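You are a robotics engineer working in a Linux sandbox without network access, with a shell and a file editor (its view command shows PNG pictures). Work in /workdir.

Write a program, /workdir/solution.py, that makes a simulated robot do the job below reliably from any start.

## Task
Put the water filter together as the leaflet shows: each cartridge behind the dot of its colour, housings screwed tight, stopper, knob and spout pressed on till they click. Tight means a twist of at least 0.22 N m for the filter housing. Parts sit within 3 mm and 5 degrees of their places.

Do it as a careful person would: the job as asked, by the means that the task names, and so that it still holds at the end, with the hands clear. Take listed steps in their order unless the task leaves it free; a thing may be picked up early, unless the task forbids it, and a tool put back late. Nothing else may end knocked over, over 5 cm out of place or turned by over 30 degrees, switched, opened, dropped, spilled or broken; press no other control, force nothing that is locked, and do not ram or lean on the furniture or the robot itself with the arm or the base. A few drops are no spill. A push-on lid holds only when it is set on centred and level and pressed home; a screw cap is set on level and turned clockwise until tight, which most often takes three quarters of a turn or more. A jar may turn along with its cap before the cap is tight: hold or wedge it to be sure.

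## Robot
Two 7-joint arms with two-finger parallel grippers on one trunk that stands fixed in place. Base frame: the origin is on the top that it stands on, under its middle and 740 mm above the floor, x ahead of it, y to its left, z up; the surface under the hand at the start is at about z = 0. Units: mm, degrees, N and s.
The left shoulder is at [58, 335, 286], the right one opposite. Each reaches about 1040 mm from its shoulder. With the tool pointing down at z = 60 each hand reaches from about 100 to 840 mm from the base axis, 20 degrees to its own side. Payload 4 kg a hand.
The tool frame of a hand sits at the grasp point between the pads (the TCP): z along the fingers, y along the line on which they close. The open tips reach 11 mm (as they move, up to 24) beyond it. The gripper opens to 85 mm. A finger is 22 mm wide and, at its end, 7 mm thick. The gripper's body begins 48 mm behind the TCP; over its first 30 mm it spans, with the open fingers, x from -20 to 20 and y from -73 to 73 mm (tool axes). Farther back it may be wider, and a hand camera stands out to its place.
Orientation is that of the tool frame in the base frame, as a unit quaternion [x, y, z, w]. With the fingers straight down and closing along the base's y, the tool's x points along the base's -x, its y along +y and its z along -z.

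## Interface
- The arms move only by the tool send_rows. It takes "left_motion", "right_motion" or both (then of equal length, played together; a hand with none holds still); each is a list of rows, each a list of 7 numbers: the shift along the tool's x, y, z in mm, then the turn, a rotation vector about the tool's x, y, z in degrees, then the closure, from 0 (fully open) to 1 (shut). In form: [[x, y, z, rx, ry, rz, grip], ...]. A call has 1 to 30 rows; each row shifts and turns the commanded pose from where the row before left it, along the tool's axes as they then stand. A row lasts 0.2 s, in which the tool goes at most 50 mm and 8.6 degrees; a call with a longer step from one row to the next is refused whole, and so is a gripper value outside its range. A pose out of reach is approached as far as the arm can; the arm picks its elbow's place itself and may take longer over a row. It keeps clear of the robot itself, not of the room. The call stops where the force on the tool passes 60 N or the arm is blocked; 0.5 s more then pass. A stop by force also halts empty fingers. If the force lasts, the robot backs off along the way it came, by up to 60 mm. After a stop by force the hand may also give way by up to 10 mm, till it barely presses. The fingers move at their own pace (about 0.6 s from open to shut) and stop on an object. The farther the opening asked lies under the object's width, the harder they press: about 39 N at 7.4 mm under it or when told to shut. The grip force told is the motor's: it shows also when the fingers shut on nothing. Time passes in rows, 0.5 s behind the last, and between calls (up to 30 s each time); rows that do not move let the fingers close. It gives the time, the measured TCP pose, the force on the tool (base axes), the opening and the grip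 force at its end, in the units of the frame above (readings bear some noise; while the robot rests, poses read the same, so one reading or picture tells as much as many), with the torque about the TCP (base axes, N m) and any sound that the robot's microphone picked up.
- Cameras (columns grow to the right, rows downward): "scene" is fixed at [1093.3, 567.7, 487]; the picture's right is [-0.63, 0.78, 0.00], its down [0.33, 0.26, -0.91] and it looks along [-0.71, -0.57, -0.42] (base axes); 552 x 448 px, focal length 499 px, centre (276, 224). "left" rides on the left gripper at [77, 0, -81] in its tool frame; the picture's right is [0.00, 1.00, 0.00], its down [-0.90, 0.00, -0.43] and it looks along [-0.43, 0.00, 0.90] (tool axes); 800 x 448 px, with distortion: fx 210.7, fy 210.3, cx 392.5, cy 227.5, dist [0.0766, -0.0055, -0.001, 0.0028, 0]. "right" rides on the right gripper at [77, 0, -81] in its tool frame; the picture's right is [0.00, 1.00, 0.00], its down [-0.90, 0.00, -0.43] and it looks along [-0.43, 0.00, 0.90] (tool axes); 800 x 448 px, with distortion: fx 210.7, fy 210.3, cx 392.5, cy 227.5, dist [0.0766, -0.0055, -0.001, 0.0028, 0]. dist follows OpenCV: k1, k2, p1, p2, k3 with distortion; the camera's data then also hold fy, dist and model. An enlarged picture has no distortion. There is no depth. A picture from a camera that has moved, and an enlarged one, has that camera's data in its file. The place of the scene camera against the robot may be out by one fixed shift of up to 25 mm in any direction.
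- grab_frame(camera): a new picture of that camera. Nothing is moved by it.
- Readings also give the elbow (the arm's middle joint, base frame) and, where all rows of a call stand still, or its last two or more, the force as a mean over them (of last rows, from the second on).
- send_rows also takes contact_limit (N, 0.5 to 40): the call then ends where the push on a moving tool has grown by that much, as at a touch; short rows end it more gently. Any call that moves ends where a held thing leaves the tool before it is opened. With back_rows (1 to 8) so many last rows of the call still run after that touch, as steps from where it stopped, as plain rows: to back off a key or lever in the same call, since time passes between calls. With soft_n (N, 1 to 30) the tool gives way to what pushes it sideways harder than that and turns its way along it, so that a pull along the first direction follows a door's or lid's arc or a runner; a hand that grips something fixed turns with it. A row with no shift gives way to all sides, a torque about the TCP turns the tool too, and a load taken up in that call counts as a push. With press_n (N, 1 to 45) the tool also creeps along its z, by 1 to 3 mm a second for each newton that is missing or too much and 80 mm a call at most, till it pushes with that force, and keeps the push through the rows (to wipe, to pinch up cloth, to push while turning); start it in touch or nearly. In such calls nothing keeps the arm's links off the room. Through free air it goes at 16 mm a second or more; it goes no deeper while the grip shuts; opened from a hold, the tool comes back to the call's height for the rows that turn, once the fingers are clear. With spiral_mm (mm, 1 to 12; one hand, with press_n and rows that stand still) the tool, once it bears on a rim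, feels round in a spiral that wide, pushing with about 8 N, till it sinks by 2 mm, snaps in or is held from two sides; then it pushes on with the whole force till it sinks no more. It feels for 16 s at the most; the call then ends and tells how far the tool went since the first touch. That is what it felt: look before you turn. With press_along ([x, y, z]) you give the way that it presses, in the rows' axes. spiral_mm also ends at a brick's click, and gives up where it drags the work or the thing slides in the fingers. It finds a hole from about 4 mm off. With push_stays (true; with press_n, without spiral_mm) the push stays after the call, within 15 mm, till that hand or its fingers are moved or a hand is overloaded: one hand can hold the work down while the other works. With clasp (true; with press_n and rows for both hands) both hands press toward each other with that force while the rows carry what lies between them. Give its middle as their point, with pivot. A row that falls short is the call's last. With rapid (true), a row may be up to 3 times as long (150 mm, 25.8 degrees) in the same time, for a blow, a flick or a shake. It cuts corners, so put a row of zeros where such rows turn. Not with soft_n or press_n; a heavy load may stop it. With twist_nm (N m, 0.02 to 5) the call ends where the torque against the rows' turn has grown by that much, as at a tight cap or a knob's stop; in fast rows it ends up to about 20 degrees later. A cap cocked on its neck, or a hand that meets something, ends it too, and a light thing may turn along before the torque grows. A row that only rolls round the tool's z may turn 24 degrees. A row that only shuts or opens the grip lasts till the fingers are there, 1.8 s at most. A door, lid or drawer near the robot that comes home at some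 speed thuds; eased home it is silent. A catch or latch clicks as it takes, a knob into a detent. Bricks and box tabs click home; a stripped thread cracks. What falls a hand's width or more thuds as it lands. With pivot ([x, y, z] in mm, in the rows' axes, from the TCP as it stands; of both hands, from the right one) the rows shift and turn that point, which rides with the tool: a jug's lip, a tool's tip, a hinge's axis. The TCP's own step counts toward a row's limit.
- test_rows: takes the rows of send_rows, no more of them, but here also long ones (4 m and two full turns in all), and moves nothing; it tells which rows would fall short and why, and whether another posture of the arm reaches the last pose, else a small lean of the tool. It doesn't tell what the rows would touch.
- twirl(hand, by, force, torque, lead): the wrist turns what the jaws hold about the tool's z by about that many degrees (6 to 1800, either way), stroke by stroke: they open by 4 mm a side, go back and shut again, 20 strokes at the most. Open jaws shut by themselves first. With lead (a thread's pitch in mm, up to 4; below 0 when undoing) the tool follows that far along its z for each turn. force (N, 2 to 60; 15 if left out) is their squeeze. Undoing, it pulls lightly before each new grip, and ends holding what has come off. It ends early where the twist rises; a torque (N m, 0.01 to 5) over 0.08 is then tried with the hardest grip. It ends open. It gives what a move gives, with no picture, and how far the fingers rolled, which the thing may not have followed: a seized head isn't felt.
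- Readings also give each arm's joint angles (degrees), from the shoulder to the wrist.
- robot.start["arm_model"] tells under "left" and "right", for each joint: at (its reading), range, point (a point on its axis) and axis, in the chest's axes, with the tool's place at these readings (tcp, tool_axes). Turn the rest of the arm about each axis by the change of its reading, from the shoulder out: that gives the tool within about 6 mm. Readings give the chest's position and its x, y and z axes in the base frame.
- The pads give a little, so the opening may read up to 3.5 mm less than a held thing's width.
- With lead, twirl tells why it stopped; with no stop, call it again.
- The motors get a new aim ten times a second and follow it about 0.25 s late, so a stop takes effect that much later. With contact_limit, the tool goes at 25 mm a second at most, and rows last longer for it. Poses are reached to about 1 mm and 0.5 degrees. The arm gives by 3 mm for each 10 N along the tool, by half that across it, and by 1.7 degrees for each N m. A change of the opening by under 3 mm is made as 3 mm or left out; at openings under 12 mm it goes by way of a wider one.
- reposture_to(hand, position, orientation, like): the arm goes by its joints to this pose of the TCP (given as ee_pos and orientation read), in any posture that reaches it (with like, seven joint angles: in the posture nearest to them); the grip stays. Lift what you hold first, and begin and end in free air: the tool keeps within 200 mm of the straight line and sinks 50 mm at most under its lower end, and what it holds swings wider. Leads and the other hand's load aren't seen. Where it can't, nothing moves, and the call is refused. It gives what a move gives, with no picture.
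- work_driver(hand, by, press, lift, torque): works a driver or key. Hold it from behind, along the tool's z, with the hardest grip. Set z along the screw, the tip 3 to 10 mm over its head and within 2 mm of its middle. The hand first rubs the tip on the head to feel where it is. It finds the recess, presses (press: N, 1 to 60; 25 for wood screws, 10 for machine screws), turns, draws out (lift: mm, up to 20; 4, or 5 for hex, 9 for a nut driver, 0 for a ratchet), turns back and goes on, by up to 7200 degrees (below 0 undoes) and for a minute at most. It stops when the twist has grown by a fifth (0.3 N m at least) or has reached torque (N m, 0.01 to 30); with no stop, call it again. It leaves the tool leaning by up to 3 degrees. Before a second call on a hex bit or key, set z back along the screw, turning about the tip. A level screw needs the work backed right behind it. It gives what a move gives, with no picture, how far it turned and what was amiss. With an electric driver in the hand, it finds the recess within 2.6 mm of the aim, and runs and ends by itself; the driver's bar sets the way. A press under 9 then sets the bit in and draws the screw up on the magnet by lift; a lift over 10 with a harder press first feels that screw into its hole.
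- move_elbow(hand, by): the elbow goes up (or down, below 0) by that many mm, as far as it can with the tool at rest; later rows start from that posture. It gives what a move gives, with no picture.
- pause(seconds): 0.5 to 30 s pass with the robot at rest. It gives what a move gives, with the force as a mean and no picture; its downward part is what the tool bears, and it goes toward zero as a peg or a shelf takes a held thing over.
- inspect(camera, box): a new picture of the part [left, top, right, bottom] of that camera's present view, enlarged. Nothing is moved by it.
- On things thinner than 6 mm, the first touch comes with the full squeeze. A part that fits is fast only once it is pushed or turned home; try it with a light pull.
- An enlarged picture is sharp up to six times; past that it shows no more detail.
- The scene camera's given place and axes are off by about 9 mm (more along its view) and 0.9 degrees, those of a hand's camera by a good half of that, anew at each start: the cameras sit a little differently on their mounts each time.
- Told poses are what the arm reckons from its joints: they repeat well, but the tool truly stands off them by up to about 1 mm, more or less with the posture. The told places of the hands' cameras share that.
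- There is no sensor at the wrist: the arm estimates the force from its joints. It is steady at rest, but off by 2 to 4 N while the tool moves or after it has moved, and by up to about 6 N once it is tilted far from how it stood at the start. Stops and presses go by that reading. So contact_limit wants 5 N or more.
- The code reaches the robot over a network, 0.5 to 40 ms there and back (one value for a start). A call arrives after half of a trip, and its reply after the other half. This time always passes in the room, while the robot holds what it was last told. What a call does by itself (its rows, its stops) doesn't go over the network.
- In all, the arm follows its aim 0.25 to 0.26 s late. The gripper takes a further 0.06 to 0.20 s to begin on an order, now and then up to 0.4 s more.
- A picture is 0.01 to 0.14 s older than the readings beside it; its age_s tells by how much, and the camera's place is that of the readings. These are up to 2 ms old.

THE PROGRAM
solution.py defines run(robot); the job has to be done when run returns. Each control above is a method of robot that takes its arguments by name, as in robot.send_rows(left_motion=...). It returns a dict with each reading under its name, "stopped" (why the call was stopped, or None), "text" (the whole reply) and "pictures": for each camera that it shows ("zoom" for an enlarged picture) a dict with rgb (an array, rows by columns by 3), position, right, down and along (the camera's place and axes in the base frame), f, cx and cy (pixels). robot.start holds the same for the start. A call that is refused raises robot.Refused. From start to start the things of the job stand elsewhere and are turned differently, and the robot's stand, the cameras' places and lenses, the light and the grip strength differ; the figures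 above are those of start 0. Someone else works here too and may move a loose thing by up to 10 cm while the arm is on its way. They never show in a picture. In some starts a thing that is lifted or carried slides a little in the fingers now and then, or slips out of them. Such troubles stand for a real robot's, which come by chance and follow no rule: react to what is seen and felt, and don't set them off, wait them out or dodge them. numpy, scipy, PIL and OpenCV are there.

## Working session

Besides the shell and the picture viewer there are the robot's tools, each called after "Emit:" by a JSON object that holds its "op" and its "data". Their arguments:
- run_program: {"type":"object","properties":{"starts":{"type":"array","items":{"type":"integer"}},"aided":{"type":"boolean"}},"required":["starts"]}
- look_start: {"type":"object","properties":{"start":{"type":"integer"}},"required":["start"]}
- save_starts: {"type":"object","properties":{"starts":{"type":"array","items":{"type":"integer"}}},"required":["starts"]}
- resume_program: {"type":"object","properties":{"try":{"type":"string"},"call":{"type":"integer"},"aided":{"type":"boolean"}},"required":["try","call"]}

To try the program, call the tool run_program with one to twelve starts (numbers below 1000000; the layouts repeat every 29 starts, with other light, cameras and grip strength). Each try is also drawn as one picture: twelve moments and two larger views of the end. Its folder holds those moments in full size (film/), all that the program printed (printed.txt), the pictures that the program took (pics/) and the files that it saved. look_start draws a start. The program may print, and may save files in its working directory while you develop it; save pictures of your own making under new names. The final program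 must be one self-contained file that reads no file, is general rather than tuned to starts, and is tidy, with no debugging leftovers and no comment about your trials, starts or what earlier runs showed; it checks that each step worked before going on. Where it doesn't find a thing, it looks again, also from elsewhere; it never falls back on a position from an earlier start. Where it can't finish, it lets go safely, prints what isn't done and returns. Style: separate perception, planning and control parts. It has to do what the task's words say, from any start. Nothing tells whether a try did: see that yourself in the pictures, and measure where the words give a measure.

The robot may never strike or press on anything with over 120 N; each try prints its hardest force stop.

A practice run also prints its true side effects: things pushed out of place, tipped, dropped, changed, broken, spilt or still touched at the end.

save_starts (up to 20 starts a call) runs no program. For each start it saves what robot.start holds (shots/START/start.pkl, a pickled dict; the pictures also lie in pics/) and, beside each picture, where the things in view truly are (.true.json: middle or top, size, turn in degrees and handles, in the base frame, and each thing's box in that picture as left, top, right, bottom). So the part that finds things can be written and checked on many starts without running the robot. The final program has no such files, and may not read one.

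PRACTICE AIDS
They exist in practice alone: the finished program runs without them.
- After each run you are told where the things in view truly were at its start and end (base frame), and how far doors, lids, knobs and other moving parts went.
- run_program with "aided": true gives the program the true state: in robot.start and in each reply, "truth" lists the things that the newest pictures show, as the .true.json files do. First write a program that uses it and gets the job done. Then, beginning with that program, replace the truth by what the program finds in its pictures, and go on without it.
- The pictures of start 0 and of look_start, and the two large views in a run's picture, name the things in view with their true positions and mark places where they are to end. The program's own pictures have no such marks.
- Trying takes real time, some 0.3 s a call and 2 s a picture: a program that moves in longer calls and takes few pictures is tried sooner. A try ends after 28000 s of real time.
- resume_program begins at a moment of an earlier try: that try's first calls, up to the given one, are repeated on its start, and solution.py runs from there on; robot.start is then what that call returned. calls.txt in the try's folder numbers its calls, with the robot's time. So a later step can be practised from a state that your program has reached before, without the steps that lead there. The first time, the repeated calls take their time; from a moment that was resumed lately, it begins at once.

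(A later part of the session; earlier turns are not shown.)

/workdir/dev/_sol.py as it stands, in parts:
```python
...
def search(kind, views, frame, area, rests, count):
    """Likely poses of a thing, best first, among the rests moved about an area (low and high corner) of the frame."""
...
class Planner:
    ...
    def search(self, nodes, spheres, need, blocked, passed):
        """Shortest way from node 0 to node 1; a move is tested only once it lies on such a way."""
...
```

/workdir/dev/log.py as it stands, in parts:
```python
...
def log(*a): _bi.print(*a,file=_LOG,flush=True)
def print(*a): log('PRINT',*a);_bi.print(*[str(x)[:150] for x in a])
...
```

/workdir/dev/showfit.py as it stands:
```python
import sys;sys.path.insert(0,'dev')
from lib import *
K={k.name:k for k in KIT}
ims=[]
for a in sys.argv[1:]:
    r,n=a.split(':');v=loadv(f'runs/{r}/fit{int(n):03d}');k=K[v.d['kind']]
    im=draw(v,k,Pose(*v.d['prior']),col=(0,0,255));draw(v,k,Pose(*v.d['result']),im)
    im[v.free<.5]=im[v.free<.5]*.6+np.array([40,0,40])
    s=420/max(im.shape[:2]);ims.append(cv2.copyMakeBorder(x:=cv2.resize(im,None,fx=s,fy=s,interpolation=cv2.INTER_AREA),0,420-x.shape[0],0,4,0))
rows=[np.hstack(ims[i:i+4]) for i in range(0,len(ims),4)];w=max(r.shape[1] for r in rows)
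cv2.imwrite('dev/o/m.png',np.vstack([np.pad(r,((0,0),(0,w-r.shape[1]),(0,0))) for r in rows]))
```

Emit:
{"op": "run_program", "data": {"starts": [88,91,98,99,100,103,109], "aided": true}}

```text
start 88: the program ran to its end; ended at 673 s after 390 calls; force stops 0; side effects: none; picture: runs/020_start88/film.png
truly, at the start (base frame, mm): sealing ring middle [762.0, 108.0, 19.0], turned -175.0 degrees; white cartridge middle [714.0, -39.0, 44.0], turned -172.0 degrees; sealing ring middle [684.0, 102.0, 19.0], turned -175.0 degrees; black cartridge middle [735.0, -112.0, 44.0], turned 8.0 degrees; sealing ring middle [606.0, 96.0, 19.0], turned -175.0 degrees; orange cartridge middle [934.0, 83.0, 44.0], turned -131.0 degrees; filter housing middle [278.0, 10.0, 62.0], turned 164.0 degrees; filter housing middle [274.0, -84.0, 62.0], turned 175.0 degrees; filter housing middle [155.0, -1.0, 62.0], turned -148.0 degrees; filter spout middle [254.0, 117.0, 73.0], turned 173.0 degrees; drain stopper middle [341.0, 106.0, 25.0], turned 173.0 degrees; tap knob middle [499.0, 90.0, 11.0], turned 54.0 degrees; filter leaflet middle [451.0, -265.0, 133.0], turned -170.0 degrees; ribbed board middle [684.0, 102.0, 9.0], turned -175.0 degrees; small block middle [306.0, 111.0, 11.0], turned 173.0 degrees
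truly, at the end (base frame, mm): sealing ring middle [669.0, 29.0, 19.0], turned 161.0 degrees; white cartridge middle [714.0, -39.0, 44.0], turned -172.0 degrees; sealing ring middle [525.0, -49.0, 32.0], turned 173.0 degrees; black cartridge middle [735.0, -112.0, 44.0], turned 8.0 degrees; sealing ring middle [615.0, -51.0, 32.0], turned 172.0 degrees; orange cartridge middle [934.0, 83.0, 44.0], turned -131.0 degrees; filter housing middle [278.0, 10.0, 62.0], turned 164.0 degrees; filter housing middle [274.0, -84.0, 62.0], turned 175.0 degrees; filter housing middle [155.0, -1.0, 62.0], turned -148.0 degrees; filter spout middle [255.0, 117.0, 73.0], turned 172.0 degrees; drain stopper middle [570.0, 8.0, 34.0], turned 142.0 degrees; tap knob middle [365.0, 1.0, 41.0], turned 54.0 degrees
ring behind the orange dot: the ring slipped out of the fingers
ring behind the orange dot: the ring slipped out of the fingers
ring behind the orange dot: a ring is nowhere to be seen
ring behind the orange dot: a ring is nowhere to be seen
ring behind the orange dot: a ring is nowhere to be seen
ring behind the orange dot: a ring is nowhere to be seen
ring behind the orange dot: a ring is nowhere to be seen
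ring behind the orange dot: a ring is nowhere to be seen
ring behind the orange dot: a ring is nowhere to be seen
ring behind the orange dot: a ring is nowhere to be seen
Stopped: gave up on the ring behind the orange dot
Not done: ring behind the orange dot, white cartridge, black cartridge, orange cartridge, housing behind the white dot, housing behind the black dot,

start 91: the program ran to its end; ended at 650 s after 391 calls; force stops 0; side effects: none; picture: runs/020_start91/film.png
truly, at the start (base frame, mm): sealing ring middle [764.0, 103.0, 19.0], turned 156.0 degrees; white cartridge middle [718.0, -42.0, 44.0], turned 176.0 degrees; sealing ring middle [693.0, 134.0, 19.0], turned 156.0 degrees; black cartridge middle [745.0, -129.0, 44.0], turned -174.0 degrees; sealing ring middle [621.0, 165.0, 19.0], turned 156.0 degrees; orange cartridge middle [844.0, -145.0, 44.0], turned -27.0 degrees; filter housing middle [238.0, 25.0, 27.0], turned -155.0 degrees; filter housing middle [240.0, -58.0, 27.0], turned 53.0 degrees; filter housing middle [73.0, -127.0, 27.0], turned 174.0 degrees; filter spout middle [323.0, 117.0, 73.0], turned 162.0 degrees; drain stopper middle [406.0, 90.0, 25.0], turned 162.0 degrees; tap knob middle [495.0, 91.0, 11.0], turned 8.0 degrees; filter leaflet middle [519.0, -301.0, 133.0], turned 179.0 degrees; small block middle [373.0, 101.0, 11.0], turned 162.0 degrees; ribbed board middle [693.0, 134.0, 9.0], turned 156.0 degrees
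truly, at the end (base frame, mm): sealing ring middle [437.0, -39.0, 41.0], turned 159.0 degrees; white cartridge middle [718.0, -42.0, 44.0], turned 176.0 degrees; sealing ring middle [616.0, -50.0, 32.0], turned 146.0 degrees; black cartridge middle [745.0, -129.0, 44.0], turned -174.0 degrees; sealing ring middle [525.0, -49.0, 32.0], turned 128.0 degrees; orange cartridge middle [844.0, -145.0, 44.0], turned -27.0 degrees; filter housing middle [238.0, 25.0, 27.0], turned -155.0 degrees; filter housing middle [240.0, -58.0, 27.0], turned 53.0 degrees; filter housing middle [73.0, -127.0, 27.0], turned 174.0 degrees; filter spout middle [323.0, 117.0, 73.0], turned 162.0 degrees; drain stopper middle [570.0, 8.0, 34.0], turned 145.0 degrees; tap knob middle [365.0, 1.0, 41.0], turned 9.0 degrees
ring behind the orange dot: the ring slipped out of the fingers
ring behind the orange dot: the ring is a little off where it was
ring behind the orange dot: the ring is not between the fingers as it should be
ring behind the orange dot: a ring is nowhere to be seen
ring behind the orange dot: a ring is nowhere to be seen
ring behind the orange dot: a ring is nowhere to be seen
ring behind the orange dot: a ring is nowhere to be seen
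ring behind the orange dot: a ring is nowhere to be seen
ring behind the orange dot: the ring is a little off where it was
ring behind the orange dot: the ring is not between the fingers as it should be
Stopped: gave up on the ring behind the orange dot
Not done: ring behind the orange dot, white cartridge, black cartridge, orange cartridge, housing behind the white dot, housing behind the black dot,

start 98: the program ran to its end; ended at 965 s after 497 calls; force stops 0; side effects: none; picture: runs/020_start98/film.png
truly, at the start (base frame, mm): sealing ring middle [722.0, 181.0, 19.0], turned 178.0 degrees; white cartridge middle [710.0, 81.0, 44.0], turned -170.0 degrees; sealing ring middle [644.0, 183.0, 19.0], turned 178.0 degrees; black cartridge middle [838.0, -46.0, 44.0], turned 31.0 degrees; sealing ring middle [566.0, 186.0, 19.0], turned 178.0 degrees; orange cartridge middle [817.0, 110.0, 44.0], turned -93.0 degrees; filter housing middle [322.0, 10.0, 27.0], turned -44.0 degrees; filter housing middle [300.0, -73.0, 62.0], turned 175.0 degrees; filter housing middle [199.0, -17.0, 62.0], turned 163.0 degrees; filter spout middle [334.0, 86.0, 21.0], turned 42.0 degrees; drain stopper middle [445.0, 100.0, 25.0], turned 180.0 degrees; tap knob middle [550.0, 75.0, 11.0], turned 64.0 degrees; filter leaflet middle [441.0, -235.0, 133.0], turned 176.0 degrees; small block middle [410.0, 100.0, 11.0], turned 180.0 degrees; ribbed board middle [644.0, 183.0, 9.0], turned 178.0 degrees
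truly, at the end (base frame, mm): sealing ring middle [485.0, -49.0, 32.0], turned 149.0 degrees; white cartridge middle [665.0, -50.0, 88.0], turned 176.0 degrees; sealing ring middle [665.0, -49.0, 32.0], turned -180.0 degrees; black cartridge middle [575.0, -51.0, 88.0], turned 16.0 degrees; sealing ring middle [575.0, -50.0, 32.0], turned 166.0 degrees; orange cartridge middle [485.0, -50.0, 88.0], turned -153.0 degrees; filter housing middle [485.0, -50.0, 96.0], turned -88.0 degrees; filter housing middle [665.0, -50.0, 96.0], turned -93.0 degrees; filter housing middle [575.0, -50.0, 96.0], turned 119.0 degrees; filter spout middle [398.0, -63.0, 81.0], turned 179.0 degrees; drain stopper middle [620.0, 8.0, 34.0], turned 165.0 degrees; tap knob middle [415.0, 1.0, 41.0], turned 64.0 degrees
The filter is put together.

start 99: the program ran to its end; ended at 890 s after 464 calls; force stops 0; side effects: none; picture: runs/020_start99/film.png
truly, at the start (base frame, mm): sealing ring middle [719.0, 155.0, 19.0], turned -174.0 degrees; white cartridge middle [749.0, -56.0, 44.0], turned 154.0 degrees; sealing ring middle [641.0, 147.0, 19.0], turned -174.0 degrees; black cartridge middle [738.0, -150.0, 44.0], turned -41.0 degrees; sealing ring middle [563.0, 139.0, 19.0], turned -174.0 degrees; orange cartridge middle [881.0, -33.0, 44.0], turned -159.0 degrees; filter housing middle [322.0, 73.0, 62.0], turned -163.0 degrees; filter housing middle [248.0, -107.0, 62.0], turned 171.0 degrees; filter housing middle [228.0, 34.0, 62.0], turned -177.0 degrees; filter spout middle [332.0, 155.0, 19.0], turned 39.0 degrees; drain stopper middle [443.0, 194.0, 25.0], turned -163.0 degrees; tap knob middle [443.0, 87.0, 11.0], turned 36.0 degrees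; filter leaflet middle [438.0, -273.0, 133.0], turned -178.0 degrees; small block middle [409.0, 183.0, 11.0], turned -163.0 degrees; ribbed board middle [641.0, 147.0, 9.0], turned -174.0 degrees
truly, at the end (base frame, mm): sealing ring middle [435.0, -49.0, 32.0], turned 161.0 degrees; white cartridge middle [615.0, -50.0, 88.0], turned 155.0 degrees; sealing ring middle [525.0, -49.0, 32.0], turned 160.0 degrees; black cartridge middle [526.0, -50.0, 88.0], turned -60.0 degrees; sealing ring middle [616.0, -51.0, 32.0], turned 172.0 degrees; orange cartridge middle [435.0, -50.0, 88.0], turned 108.0 degrees; filter housing middle [615.0, -50.0, 96.0], turned 164.0 degrees; filter housing middle [525.0, -50.0, 96.0], turned 158.0 degrees; filter housing middle [435.0, -50.0, 96.0], turned 150.0 degrees; filter spout middle [348.0, -63.0, 81.0], turned 180.0 degrees; drain stopper middle [570.0, 8.0, 34.0], turned 164.0 degrees; tap knob middle [365.0, 1.0, 41.0], turned 36.0 degrees; filter leaflet middle [438.0, -273.0, 133.0], turned -178.0 degrees
Stopped: no clear way for the right arm
The filter is put together.

start 100: the program ran to its end; ended at 1004 s after 526 calls; force stops 0; side effects: none; picture: runs/020_start100/film.png
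truly, at the start (base frame, mm): sealing ring middle [180.0, 218.0, 19.0], turned -81.0 degrees; white cartridge middle [313.0, 242.0, 44.0], turned -109.0 degrees; sealing ring middle [192.0, 141.0, 19.0], turned -81.0 degrees; black cartridge middle [397.0, 207.0, 44.0], turned -73.0 degrees; sealing ring middle [204.0, 64.0, 19.0], turned -81.0 degrees; orange cartridge middle [317.0, 313.0, 44.0], turned -122.0 degrees; filter housing middle [304.0, -235.0, 62.0], turned -79.0 degrees; filter housing middle [389.0, -242.0, 27.0], turned 92.0 degrees; filter housing middle [274.0, -379.0, 27.0], turned 30.0 degrees; filter spout middle [128.0, -169.0, 73.0], turned -76.0 degrees; drain stopper middle [107.0, -84.0, 25.0], turned -76.0 degrees; tap knob middle [230.0, -62.0, 11.0], turned -106.0 degrees; filter leaflet middle [533.0, -128.0, 133.0], turned -91.0 degrees; ribbed board middle [192.0, 141.0, 9.0], turned -81.0 degrees
truly, at the end (base frame, mm): sealing ring middle [350.0, -66.0, 32.0], turned -141.0 degrees; white cartridge middle [350.0, 115.0, 88.0], turned -124.0 degrees; sealing ring middle [350.0, 24.0, 32.0], turned -127.0 degrees; black cartridge middle [350.0, 25.0, 88.0], turned -72.0 degrees; orange cartridge middle [349.0, -65.0, 88.0], turned -107.0 degrees; filter housing middle [350.0, 115.0, 96.0], turned -48.0 degrees; filter housing middle [350.0, -65.0, 96.0], turned 121.0 degrees; filter housing middle [350.0, 25.0, 96.0], turned -132.0 degrees; filter spout middle [363.0, -152.0, 81.0], turned -89.0 degrees; drain stopper middle [292.0, 70.0, 34.0], turned -17.0 degrees; tap knob middle [299.0, -135.0, 41.0], turned -152.0 degrees
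housing behind the black dot: the housing slipped out of the fingers
The filter is put together.

start 103: the program ran to its end; ended at 1379 s after 599 calls; force stops 0; side effects: none; picture: runs/020_start103/film.png
truly, at the start (base frame, mm): sealing ring middle [715.0, 132.0, 19.0], turned 177.0 degrees; white cartridge middle [686.0, 44.0, 44.0], turned 154.0 degrees; sealing ring middle [637.0, 136.0, 19.0], turned 177.0 degrees; black cartridge middle [655.0, -124.0, 44.0], turned 155.0 degrees; sealing ring middle [559.0, 141.0, 19.0], turned 177.0 degrees; orange cartridge middle [755.0, 30.0, 44.0], turned -148.0 degrees; filter housing middle [339.0, 104.0, 62.0], turned -164.0 degrees; filter housing middle [228.0, -59.0, 62.0], turned 174.0 degrees; filter housing middle [123.0, -69.0, 62.0], turned -174.0 degrees; filter spout middle [334.0, 201.0, 11.0], turned -174.0 degrees; drain stopper middle [462.0, 222.0, 25.0], turned -164.0 degrees; tap knob middle [428.0, 121.0, 11.0], turned 175.0 degrees; filter leaflet middle [368.0, -247.0, 133.0], turned 170.0 degrees; small block middle [428.0, 212.0, 11.0], turned -165.0 degrees; ribbed board middle [637.0, 136.0, 9.0], turned 177.0 degrees
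truly, at the end (base frame, mm): sealing ring middle [385.0, -51.0, 32.0], turned 145.0 degrees; white cartridge middle [565.0, -50.0, 88.0], turned 138.0 degrees; sealing ring middle [475.0, -49.0, 32.0], turned 150.0 degrees; black cartridge middle [476.0, -50.0, 88.0], turned 125.0 degrees; sealing ring middle [564.0, -50.0, 32.0], turned 178.0 degrees; orange cartridge middle [385.0, -51.0, 88.0], turned 132.0 degrees; filter housing middle [565.0, -50.0, 96.0], turned -148.0 degrees; filter housing middle [475.0, -50.0, 96.0], turned -158.0 degrees; filter housing middle [385.0, -50.0, 96.0], turned -130.0 degrees; filter spout middle [341.0, 230.0, 11.0], turned -177.0 degrees; drain stopper middle [520.0, 8.0, 34.0], turned -165.0 degrees; tap knob middle [315.0, 1.0, 41.0], turned 175.0 degrees
ring behind the orange dot: the ring is a little off where it was
spout: the spout is not between the fingers as it should be
spout: the spout is not between the fingers as it should be
spout: the spout is not between the fingers as it should be
spout: the spout is not between the fingers as it should be
spout: the spout is not between the fingers as it should be
spout: the spout is not between the fingers as it should be
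spout: the spout is not between the fingers as it should be
spout: the spout is not between the fingers as it should be
spout: the spout is not between the fingers as it should be
spout: the spout is not between the fingers as it should be
Stopped: gave up on the spout
Not done: spout.

start 109: the program ran to its end; ended at 947 s after 506 calls; force stops 0; side effects: none; picture: runs/020_start109/film.png
truly, at the start (base frame, mm): sealing ring middle [153.0, 158.0, 19.0], turned -88.0 degrees; white cartridge middle [344.0, 186.0, 44.0], turned -105.0 degrees; sealing ring middle [156.0, 80.0, 19.0], turned -88.0 degrees; black cartridge middle [397.0, 119.0, 44.0], turned -105.0 degrees; sealing ring middle [159.0, 3.0, 19.0], turned -88.0 degrees; orange cartridge middle [238.0, 206.0, 44.0], turned -93.0 degrees; filter housing middle [196.0, -374.0, 62.0], turned -126.0 degrees; filter housing middle [319.0, -354.0, 62.0], turned -86.0 degrees; filter housing middle [320.0, -532.0, 27.0], turned 174.0 degrees; filter spout middle [88.0, -214.0, 73.0], turned -116.0 degrees; drain stopper middle [127.0, -136.0, 25.0], turned -116.0 degrees; tap knob middle [210.0, -150.0, 11.0], turned -85.0 degrees; filter leaflet middle [572.0, -113.0, 133.0], turned -101.0 degrees
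truly, at the end (base frame, mm): sealing ring middle [350.0, -165.0, 32.0], turned -86.0 degrees; white cartridge middle [350.0, 15.0, 88.0], turned -120.0 degrees; black cartridge middle [349.0, -75.0, 88.0], turned -120.0 degrees; orange cartridge middle [350.0, -165.0, 88.0], turned -138.0 degrees; filter housing middle [350.0, -75.0, 96.0], turned 21.0 degrees; filter housing middle [350.0, 15.0, 96.0], turned -24.0 degrees; filter housing middle [350.0, -165.0, 96.0], turned -52.0 degrees; filter spout middle [363.0, -252.0, 81.0], turned -90.0 degrees; drain stopper middle [292.0, -30.0, 34.0], turned -71.0 degrees; tap knob middle [299.0, -235.0, 41.0], turned -71.0 degrees
ring behind the orange dot: the ring is a little off where it was
housing behind the orange dot: the housing is a little off where it was
housing behind the orange dot: the housing is not between the fingers as it should be
The filter is put together.
```

```bash
cd /workdir; cat > dev/lg.sh <<'EOF'
# usage: sh dev/lg.sh run pattern before after  (compact log around first match)
grep -m1 -B${3:-10} -A${4:-30} "$2" /workdir/runs/$1/log.txt | sed -e "s/{'contact_limit': \([0-9.]*\)}/c\1/" -e 's/  */ /g' -e 's/stopped in row [0-9]* ([a-z]* hand)://' -e 's/ \[[-0-9, ]*\] *$//' | cut -c1-${W:-150}
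EOF
sh dev/lg.sh 020_start88 "slipped" 16 62 | grep -v "^ #.*repo"
```

```text
 #183 292s send l [738.8, 115.8, 114.9] F[-2.6, -1.5, 0.1] w23.6 
 fit023 ring v1 q0.78 d[-5.1 4.5 0.1] r[ 0. -0. 0.] err[ 0.7 -0.5 0.3] tilt 0/0
 #186 293s send l [733.6, 119.7, 115.9] F[-0.6, -0.7, -0.4] w23.6 
 #187 296s send l [733.9, 119.7, 70.2] F[-2.4, 0.4, -0.5] w23.6 c8.0 
 #188 298s send l [733.2, 119.6, 54.5] F[-1.8, -2.2, 0.4] w23.6 c8.0 
 #189 299s send l [733.7, 120.9, 44.3] F[-1.1, -0.6, 0.0] w23.6 c8.0 
 fit024 ring v1 q0.68 d[-0.3 0. -0.1] r[ 0. -0. 0.] err[ 0.4 -0.4 0.2] tilt 0/0
 fit025 ring v2 q0.73 d[ 0.2 -0. 0.1] r[ 0. 0. -0.] err[ 0.5 -0.4 0.2] tilt 0/0
 #191 300s send l [734.0, 119.4, 46.4] F[-1.4, -0.9, 0.2] w23.6 c8.0 
 #192 302s send l [733.5, 120.0, 41.2] F[-3.0, -0.6, 2.4] w23.6 c6 
 #193 303s send l [733.1, 120.2, 41.3] F[-0.3, -0.1, 2.4] w23.9 
 #194 304s send l [733.0, 120.1, 41.7] F[-1.8, -1.6, 3.6] w8.0 
 #195 305s send l [733.0, 120.1, 41.7] F[-1.8, -1.6, 3.6] w8.0 
 > lift
 #196 308s send l [732.8, 120.6, 53.8] F[-1.0, -0.5, -0.2] w8.0 c8.0 
 #197 309s send l [733.6, 120.4, 82.3] F[-1.8, -0.6, 0.1] w0.0  the held thing left the tool 
PRINT ring behind the orange dot: the ring slipped out of the fingers
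> put_away
 > back_off
> advance ring behind the orange dot
 > seek ring
 #199 313s send l [666.8, 97.3, 224.5] F[-0.8, -0.8, 0.1] w85.1 
 #202 320s send l [724.5, 126.7, 234.6] F[-2.0, -0.2, 0.3] w85.1 
 find ring [(0.7, [750.0, 116.0, 19.0], 0)] cpu 1
 > plan ring
 < plan left cost 7 gripcost 0 z[0.0, 0.0, -1.0] open 24 in[ 0. -0. 70.] lift[ 0. 0. 40.] q[ 19. 67. 16. 28. -15. 86. -57.] to [435.8 -51. 44.7] cpu 2
 > take ring
 #204 325s send l [724.5, 126.6, 234.6] F[-1.9, -0.2, 0.3] w23.9 
 #206 331s send l [732.2, 134.3, 115.2] F[-1.6, -1.2, 0.9] w23.9 
 fit026 ring v1 q0.76 d[-0.3 -0.8 0. ] r[-0. 0. 0.] err[ 0.7 -0.6 0.2] tilt 0/0
 #209 332s send l [732.4, 132.7, 114.8] F[-1.2, 0.0, -0.5] w23.9 
 #210 335s send l [732.2, 132.6, 68.9] F[-1.6, -2.3, -0.8] w23.9 c8.0 
 #211 336s send l [732.1, 133.7, 54.5] F[-0.8, -1.1, 1.3] w23.9 c8.0 
 #212 338s send l [732.7, 133.4, 45.5] F[-0.9, -1.1, -0.3] w23.9 c8.0 
 fit027 ring v1 q0.67 d[ 0.5 -0.4 -0. ] r[ 0. 0. -0.] err[ 1.2 -1. 0.2] tilt 0/0
 fit028 ring v2 q0.67 d[-0.2 0.3 0. ] r[ 0. 0. -0.] err[ 1. -0.7 0.2] tilt 0/0
 #214 340s send l [732.5, 132.3, 41.0] F[-2.8, -2.1, 3.3] w23.9 c6 
 #215 341s send l [732.5, 132.3, 41.0] F[-2.9, -2.2, 3.3] w23.9 
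 #216 342s send l [732.7, 132.6, 41.3] F[-1.6, -2.3, 2.5] w7.6 
 #217 343s send l [732.4, 132.8, 41.5] F[-1.3, -1.7, 2.3] w7.6 
 > lift
 #218 345s send l [732.2, 132.5, 54.6] F[-0.5, -1.9, 0.5] w7.6 c8.0 
 #219 346s send l [732.3, 133.4, 81.6] F[-1.7, 0.1, 0.1] w7.6 
 < lift True cpu 0
 > carry
PRINT ring behind the orange dot: the ring slipped out of the fingers
> put_away
 > back_off
> advance ring behind the orange dot
 > seek ring
 #222 354s send l [621.8, 108.3, 224.2] F[-1.4, -1.3, 0.5] w85.1 
 #225 366s send l [597.4, -20.3, 224.5] F[-0.8, -1.2, -0.7] w85.1 
 find ring [None] cpu 0
 > look_everywhere
 #228 371s send l [698.3, -34.2, 206.0] F[-1.7, 0.0, -0.1] w85.1 
 #231 374s send l [630.7, 139.6, 233.4] F[-2.5, -1.1, 0.4] w85.1 
 #234 377s send l [426.8, -35.0, 233.4] F[-1.6, -2.0, -0.3] w85.1 
 #237 382s send l [310.3, 138.8, 233.4] F[-0.7, -2.0, 0.5] w85.1 
 #240 385s send l [114.2, 41.6, 233.7] F[-2.2, -0.8, -0.1] w85.1 
 find ring [None] cpu 1
PRINT ring behind the orange dot: a ring is nowhere to be seen
> put_away
 > back_off
> advance ring behind the orange dot
 > seek ring
 #243 393s send l [507.6, 40.1, 198.0] F[-2.3, -1.0, 0.6] w85.1 
```

```bash
cd /workdir; sh dev/lg.sh 020_start91 "slipped" 14 66 | grep -v "^ #.*repo"; echo; sh dev/lg.sh 020_start100 "slipped" 10 18
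```

```text
 #193 312s send l [743.9, 108.7, 41.1] F[1.2, 0.1, 2.9] w8.0 
 #194 312s send l [743.9, 108.7, 41.1] F[1.2, 0.0, 2.9] w8.0 
 > lift
 #195 315s send l [744.6, 109.4, 52.3] F[0.1, -0.7, 0.9] w8.0 c8.0 
 #196 316s send l [743.1, 108.9, 82.4] F[-1.2, 0.0, -0.5] w8.0 
 < lift True cpu 0
 > carry
 #198 321s send l [418.2, -31.5, 108.6] F[0.0, 0.1, 1.3] w4.9 
 > lower
 fit026 ring v1 q0.22 d[-0.4 1. -0. ] r[ 0. -0. -0.] err[ -8.5 -12. 11.5] tilt 0/34
 #200 322s send l [417.8, -31.6, 108.5] F[0.0, 0.1, 0.9] w4.5 
 #201 323s send l [418.7, -32.5, 90.6] F[-0.2, -0.3, -0.4] w4.5 c8.0 
 #202 324s send l [417.6, -30.7, 75.4] F[0.2, 0.3, 0.5] w0.0 c8.0  the held thing left the tool 
PRINT ring behind the orange dot: the ring slipped out of the fingers
> put_away
 > back_off
 #203 326s send l [417.5, -30.6, 105.7] F[-0.4, 0.6, -1.9] w0.0 c20 
> advance ring behind the orange dot
 > seek ring
 #205 331s send l [346.6, -32.6, 224.9] F[-0.9, -0.3, -0.5] w84.7 
 #208 343s send l [470.7, 13.6, 224.8] F[-0.8, -0.5, -0.4] w84.7 
 find ring [(0.54, [439.0, -38.0, 47.0], 0)] cpu 1
 > plan ring
 < plan left cost 2 gripcost 0 z[0.0, 0.0, -1.0] open 24 in[-0. 0. 70.] lift[ 0. 0. 40.] q[ 43. 36. -1. 89. 1. 56. -74.] to [435.6 -50.6 44.8] cpu 1
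 > take ring
 #210 346s send l [470.7, 13.6, 224.8] F[-0.9, -0.5, -0.4] w24.5 
 #212 348s send l [426.6, -17.1, 142.8] F[-0.3, 0.5, 0.6] w24.5 
 fit027 ring v1 q0.58 d[ 0.2 1.1 -0.3] r[0. 0. 0.] err[2.2 1.8 5.3] tilt 0/21
 #215 350s send l [426.6, -14.1, 141.7] F[-0.8, 0.3, 0.6] w24.5 
 #216 353s send l [426.5, -14.7, 96.1] F[0.1, 0.8, 0.6] w24.5 c8.0 
 #217 354s send l [426.9, -14.0, 80.1] F[0.1, 1.4, 1.6] w24.5 c8.0 
 #218 356s send l [426.5, -14.6, 71.9] F[-0.1, 0.9, -0.1] w24.5 c8.0 
 fit028 ring v1 q0.61 d[-1.6 -2.2 -9.2] r[-0. -0. -0.] err[ 0.6 -0.4 -4. ] tilt 0/21
PRINT ring behind the orange dot: the ring is a little off where it was
> put_away
 > back_off
 #220 358s send l [427.0, -15.1, 111.9] F[0.0, 1.4, 2.0] w24.5 c20 
> advance ring behind the orange dot
 > plan ring
 < plan left cost 37 gripcost 25 z[0.0, 0.0, -1.0] open 13.5 in[-0. 0.1 70. ] lift[ 0. 0. 50.] q[ 42. 37. -0. 88. -0. 55. -42.] to [435.6 -50.6 44.8] 
 > take ring
 #221 360s send l [426.8, -14.9, 111.4] F[0.1, 1.5, 2.0] w13.6 
 #223 363s send l [437.3, -14.9, 132.7] F[0.2, -0.2, -0.9] w13.6 
 fit029 ring v1 q0.62 d[-1. 0.9 -0.3] r[ 0. -0. 0.] err[-0.4 0.5 -4.2] tilt 0/21
 #226 364s send l [436.4, -12.1, 132.5] F[-1.3, 0.1, 0.0] w13.6 
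 #227 367s send l [437.1, -12.3, 86.9] F[-1.2, -0.5, 0.4] w13.6 c8.0 
 #228 369s send l [436.4, -11.7, 70.5] F[-0.9, -0.4, 1.4] w13.6 c8.0 
 #229 370s send l [436.2, -12.3, 62.3] F[0.1, 0.5, 1.3] w13.3 c8.0 
 fit030 ring v1 q0.48 d[-0.6 -0.2 -0.3] r[-0. 0. 0.] err[-1. 0.2 -4.5] tilt 0/21
 fit031 ring v2 q0.55 d[ 0.3 0.2 -0.3] r[-0. 0. -0.] err[-0.7 0.4 -4.8] tilt 0/21
 #231 372s send l [435.9, -12.4, 62.4] F[-0.1, 0.5, 1.4] w13.3 c6  TOUCH 
 #232 372s send l [436.1, -12.7, 63.3] F[0.1, 0.5, 0.4] w13.6 
 #233 374s send l [436.1, -12.7, 63.3] F[0.2, 0.5, 0.4] w0.0 
 #234 374s send l [436.1, -12.7, 63.3] F[0.2, 0.6, 0.5] w0.0 
 #235 376s send l [436.1, -12.7, 63.2] F[0.1, 0.5, 0.5] w14.0 
PRINT ring behind the orange dot: the ring is not between the fingers as it should be
> put_away
 > back_off
 #236 378s send l [436.1, -12.9, 103.0] F[-0.8, -0.1, 0.1] w14.0 c20 
> advance ring behind the orange dot
 > seek ring
 #238 384s send l [447.7, 30.4, 224.5] F[-0.5, -0.6, 0.3] w84.7 
 #241 397s send l [370.4, -64.1, 224.3] F[0.7, -0.7, 1.3] w84.7 
 find ring [None] cpu 0
 > look_everywhere
 #244 403s send l [698.0, -34.8, 206.6] F[-0.9, -0.9, 0.0] w84.7 
 #247 405s send l [629.7, 139.3, 233.9] F[0.9, -1.4, 1.4] w84.7 
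 #250 408s send l [425.8, -36.0, 234.1] F[0.6, 0.1, 0.8] w84.7 
 #253 412s send l [309.9, 138.0, 233.8] F[0.3, -0.7, 0.3] w84.7 

 fit074 housing v2 q0.54 d[ 0.3 -0.3 0.8] r[-0.1 0. -0.1] err[-0.6 -0.1 -0.9] tilt 89/91
 #406 736s send l [294.4, -365.2, 32.2] F[0.7, -0.6, -1.4] w68.9 c8.0 
 #407 738s send l [294.2, -365.1, 32.0] F[0.8, -0.8, -1.4] w52.4 
 #408 739s send l [294.2, -365.1, 32.0] F[0.6, -0.8, -1.1] w52.4 
 > lift
 #409 741s send l [294.4, -365.2, 45.5] F[0.2, -0.2, -3.2] w52.4 c8.0 
 #410 742s send l [294.3, -365.3, 71.6] F[0.7, -0.8, -1.4] w52.4 
 < lift True cpu 0
 > carry
 #411 749s repo l [252.7, -347.2, 109.1] F[0.5, 1.3, 0.9] w0.0 stopped (left hand): the held thing left the tool {'stopped (left hand)': 'the held thi
PRINT housing behind the black dot: the housing slipped out of the fingers
> put_away
 > back_off
> advance housing behind the black dot
 > seek housing
 #412 751s repo l [251.2, -335.5, 234.5] F[0.5, 0.7, 0.0] w0.0
 #413 752s send l [250.3, -335.6, 234.6] F[1.1, 1.3, 2.8] w85.3 
 #415 761s repo l [275.3, -224.6, 199.1] F[0.4, -0.7, -1.4] w85.3
 #416 762s send l [275.4, -224.7, 199.1] F[0.3, -0.7, -1.3] w85.3 
 find housing [(0.75, [252.0, -382.0, 28.0], 91)] cpu 1
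 > plan housing
 < plan none cpu 0
 > plan housing
 < plan right cost 15 gripcost 9 z[-0.77, 0.0, -0.64] open 68.6 in[ 12.5 -44.3 52.7] lift[ 0. 0. 40.] q[-50. 41. 0. 113. -17. 65. -11.] to [ 225.8 -34
 > regrip housing right
 #418 768s repo l [459.3, 42.7, 549.6] F[1.1, -0.4, 0.7] w85.3
 #419 771s repo l [251.8, 327.6, 753.0] F[3.7, 2.0, -2.2] w85.3
 > take housing
 #420 772s send r [252.7, -329.1, 753.6] F[-1.5, -2.1, -1.1] w68.3 
```

```bash
cd /workdir; cat > dev/rings.py <<'EOF'
import sys,re,glob
for d in sys.argv[1:]:
    L=open(d+'/log.txt').read().split('\n');out=[]
    for i,l in enumerate(L):
        if l.strip()=='> take ring':
            j=next((j for j in range(i+1,len(L)) if L[j].startswith('> ')),len(L));S=L[i:j]
            k=next((k for k,s in enumerate(S) if "'contact_limit': 6" in s),None)
            if k is None: continue
            g=lambda s:re.search(r'(\d+)s send (.) \[(.*?)\] F\[(.*?)\] w([\d.]+)',s).groups()
            a,b=g(S[k]),g(S[k+3]);W=[re.search(r' w([\d.]+)',s).group(1) for s in S[k+3:] if s.strip().startswith('#')]
            W=[w for n,w in enumerate(W) if w not in W[:n] and float(w)<12]
            e=[re.search(r'q([\d.]+).*err(\[.*?\]) tilt \d+/(\d+)',s).groups() for s in S[k:] if 'fit' in s and 'err' in s][:1]
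            print(d[5:],a[0]+'s',a[1],a[2],'T' if 'TOUCH' in S[k] else '-','Fz',a[3].split()[-1],'z',b[2].split()[-1],'w',' '.join(W),*[re.sub(' +',' ',x) for x in (e[0] if e else [])])
EOF
python3 dev/rings.py runs/020_start* runs/019_start9[02]
```

```text
020_start100 270s l 215.4, 41.9, 40.6 - Fz 7.2 z 41.1 w 8.1 0.71 [-0.5 -0.2 0.3] 0
020_start100 312s r 180.6, 117.9, 40.8 T Fz -0.9 z 41.9 w 8.1 0.71 [ 1.1 -0.4 -1.3] 1
020_start100 346s r 173.7, 193.3, 40.6 - Fz 2.4 z 40.9 w 8.1 0.66 [ 0.6 -0.1 -0.9] 5
020_start103 248s r 538.9, 129.1, 40.7 - Fz 6.3 z 41.2 w 8.1 0.69 [ 0.5 -0.4 0.4] 1
020_start103 289s l 635.6, 161.2, 41.3 - Fz 4.6 z 41.5 w 7.6 0.66 [-0.1 0.3 1.2] 2
020_start103 328s l 725.6, 117.8, 41.2 - Fz 4.1 z 41.6 w 8.1 0.74 [ 0.2 0.2 -0.4] 1
020_start109 258s l 176.2, -16.4, 40.6 - Fz 4.2 z 41.2 w 7.9 7.6 0.73 [-1. -1.1 0.2] 1
020_start109 292s l 175.0, 56.5, 41.0 - Fz 4.1 z 41.3 w 7.9 0.75 [-0.8 -0.8 -0. ] 0
020_start109 342s r 182.3, 157.3, 40.5 - Fz 5.4 z 40.9 w 7.9 0.73 [0.2 0. 0.5] 1
020_start88 226s r 598.6, 72.9, 40.4 - Fz 3.7 z 40.7 w 8.0 0.71 [ 0.9 -0.4 0.2] 0
020_start88 269s l 670.8, 119.2, 41.1 - Fz 3.4 z 41.5 w 8.0 0.78 [ 0.6 -0.1 0.3] 0
020_start88 302s l 733.5, 120.0, 41.2 - Fz 2.4 z 41.7 w 8.0 0.0
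020_start88 340s l 732.5, 132.3, 41.0 - Fz 3.3 z 41.5 w 7.6 0.0
020_start91 241s l 676.1, 153.6, 41.0 T Fz 1.4 z 41.8 w 8.0 7.7 0.67 [ 1.5 0.6 -0.3] 1
020_start91 276s l 604.8, 183.8, 40.5 - Fz 4.4 z 41.0 w 8.0 0.72 [1. 0. 0.1] 0
020_start91 310s l 744.3, 108.4, 40.9 - Fz 3.5 z 41.1 w 8.0 4.9 4.5 0.0 0.22 [ -8.5 -12. 11.5] 34
020_start91 372s l 435.9, -12.4, 62.4 T Fz 1.4 z 63.3 w 0.0
020_start91 640s l 435.2, -14.4, 62.3 T Fz 2.8 z 63.1 w 0.0
020_start98 249s l 628.0, 200.7, 40.8 - Fz 5.2 z 41.3 w 7.6 0.70 [ 2.1 0.5 -0.6] 2
020_start98 288s l 546.6, 199.2, 40.7 - Fz 5.7 z 41.1 w 8.0 0.71 [0.9 0.1 0.1] 1
020_start98 322s l 704.2, 187.3, 40.7 - Fz 5.4 z 41.0 w 7.6 0.67 [ 0.9 -0.2 -0.1] 1
020_start99 240s r 551.6, 119.0, 40.5 - Fz 5.2 z 40.9 w 8.0 0.70 [ 0.7 -0.2 -0.6] 0
020_start99 281s l 628.1, 167.6, 41.9 - Fz 7.1 z 42.4 w 8.0 0.73 [ 0.4 -0.8 0.4] 0
020_start99 312s l 696.8, 178.5, 42.4 - Fz 6.6 z 42.6 w 8.0 0.65 [ 1.8 -0.3 -2. ] 4
019_start90 267s r 342.1, 262.2, 41.1 - Fz 3.7 z 41.4 w 8.1 7.6 0.75 [ 1.2 -0.5 -0.4] 0
019_start90 310s l 417.3, 345.5, 41.0 - Fz 3.7 z 41.4 w 7.6 0.72 [ 0.3 -0.2 -0.5] 1
019_start90 345s l 456.1, 420.8, 41.2 - Fz 2.8 z 41.5 w 8.1 0.72 [ 0.7 -0.5 -0.2] 1
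019_start92 306s r 197.8, 179.3, 41.2 - Fz 3.3 z 41.6 w 7.7 0.72 [-0.7 -0.6 0.8] 1
019_start92 344s r 196.0, 252.9, 41.2 - Fz 3.1 z 41.9 w 8.0 0.73 [-0.8 -0.6 0.1] 0
019_start92 384s r 201.9, 336.8, 41.4 - Fz 3.5 z 41.8 w 7.7 0.76 [-0.8 -1.2 0.3] 0
```

```bash
cd /workdir; python3 dev/showfit.py 020_start88:24 020_start88:27 020_start91:26 020_start91:27 020_start91:28 020_start91:22
```

```text
(no output)
```

View /workdir/dev/o/m.png

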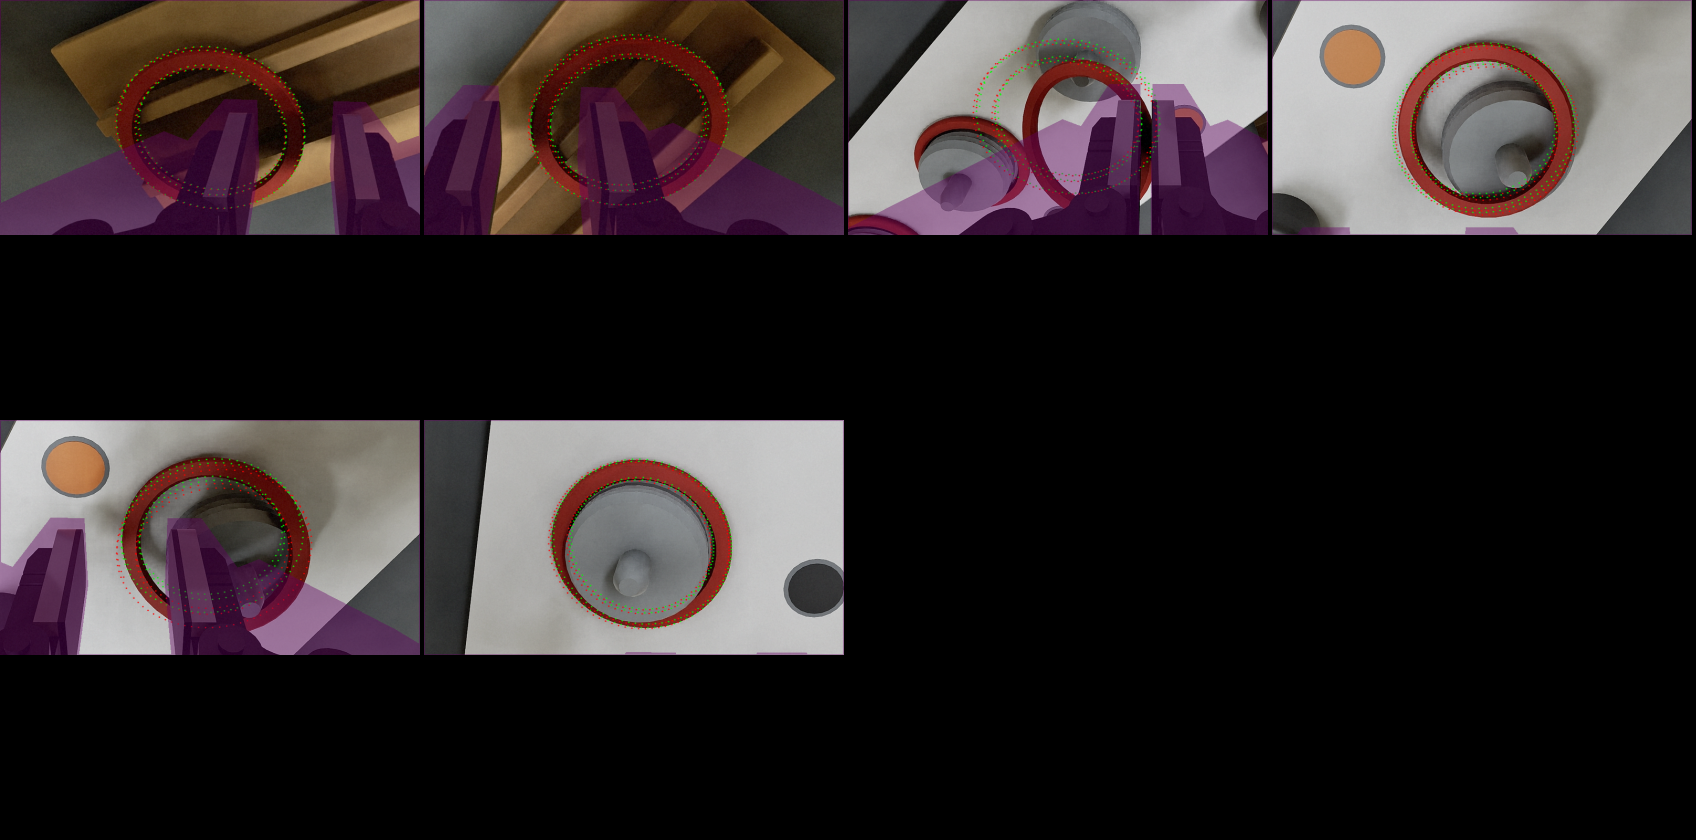

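```bash
cd /workdir; cat dev/pr.sh; grep -n "^base" runs/020_start88/log.txt | cut -c1-300; sed -n 180,195p runs/020_start88/calls.txt; sh dev/lg.sh 020_start88 "#183 " 6 0
```

```text
cd /workdir; for d in $(ls -d runs/* | tail -${1:-1}); do echo "## $d"; cut -c1-${2:-260} $d/printed.txt; done
56:base [500.7 -35.9   0.1] -179.89496049207509 {'left': [2.46, 3.88, 1.34, 0.58, 0.03, -0.99, 0.0, 0.06, 0.02, 0.01, -0.04, -0.01, -0.01], 'right': [3.25, 1.38, 0.44, 0.4, -0.31, -0.68, -0.09, 0.1, 0.03, -0.1, 0.07, 0.04, 0.01]}
180 285.4 s inspect
181 288.5 s send_rows
182 291.4 s reposture_to
183 292.1 s send_rows
184 292.1 s grab_frame
185 292.4 s inspect
186 293.4 s send_rows
187 296.3 s send_rows
188 297.9 s send_rows
189 299.0 s send_rows
190 299.0 s inspect
191 300.4 s send_rows
192 302.5 s send_rows
193 303.3 s send_rows
194 304.4 s send_rows
195 305.1 s send_rows
> advance ring behind the orange dot
 > plan ring
 < plan left cost 10 gripcost 0 z[0.0, 0.0, -1.0] open 24 in[-0. -0. 70.] lift[ 0. 0. 40.] q[ 22. 71. 31. 20. -29. 91. 93.] to [435.8 -51. 44.7] cpu 2
 > take ring
 #181 288s send l [518.7, -26.0, 137.6] F[-1.4, -1.9, -0.4] w23.9 
 #182 291s repo l [738.9, 116.0, 114.9] F[-2.6, -1.5, 0.2] w23.6
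 #183 292s send l [738.8, 115.8, 114.9] F[-2.6, -1.5, 0.1] w23.6 
```

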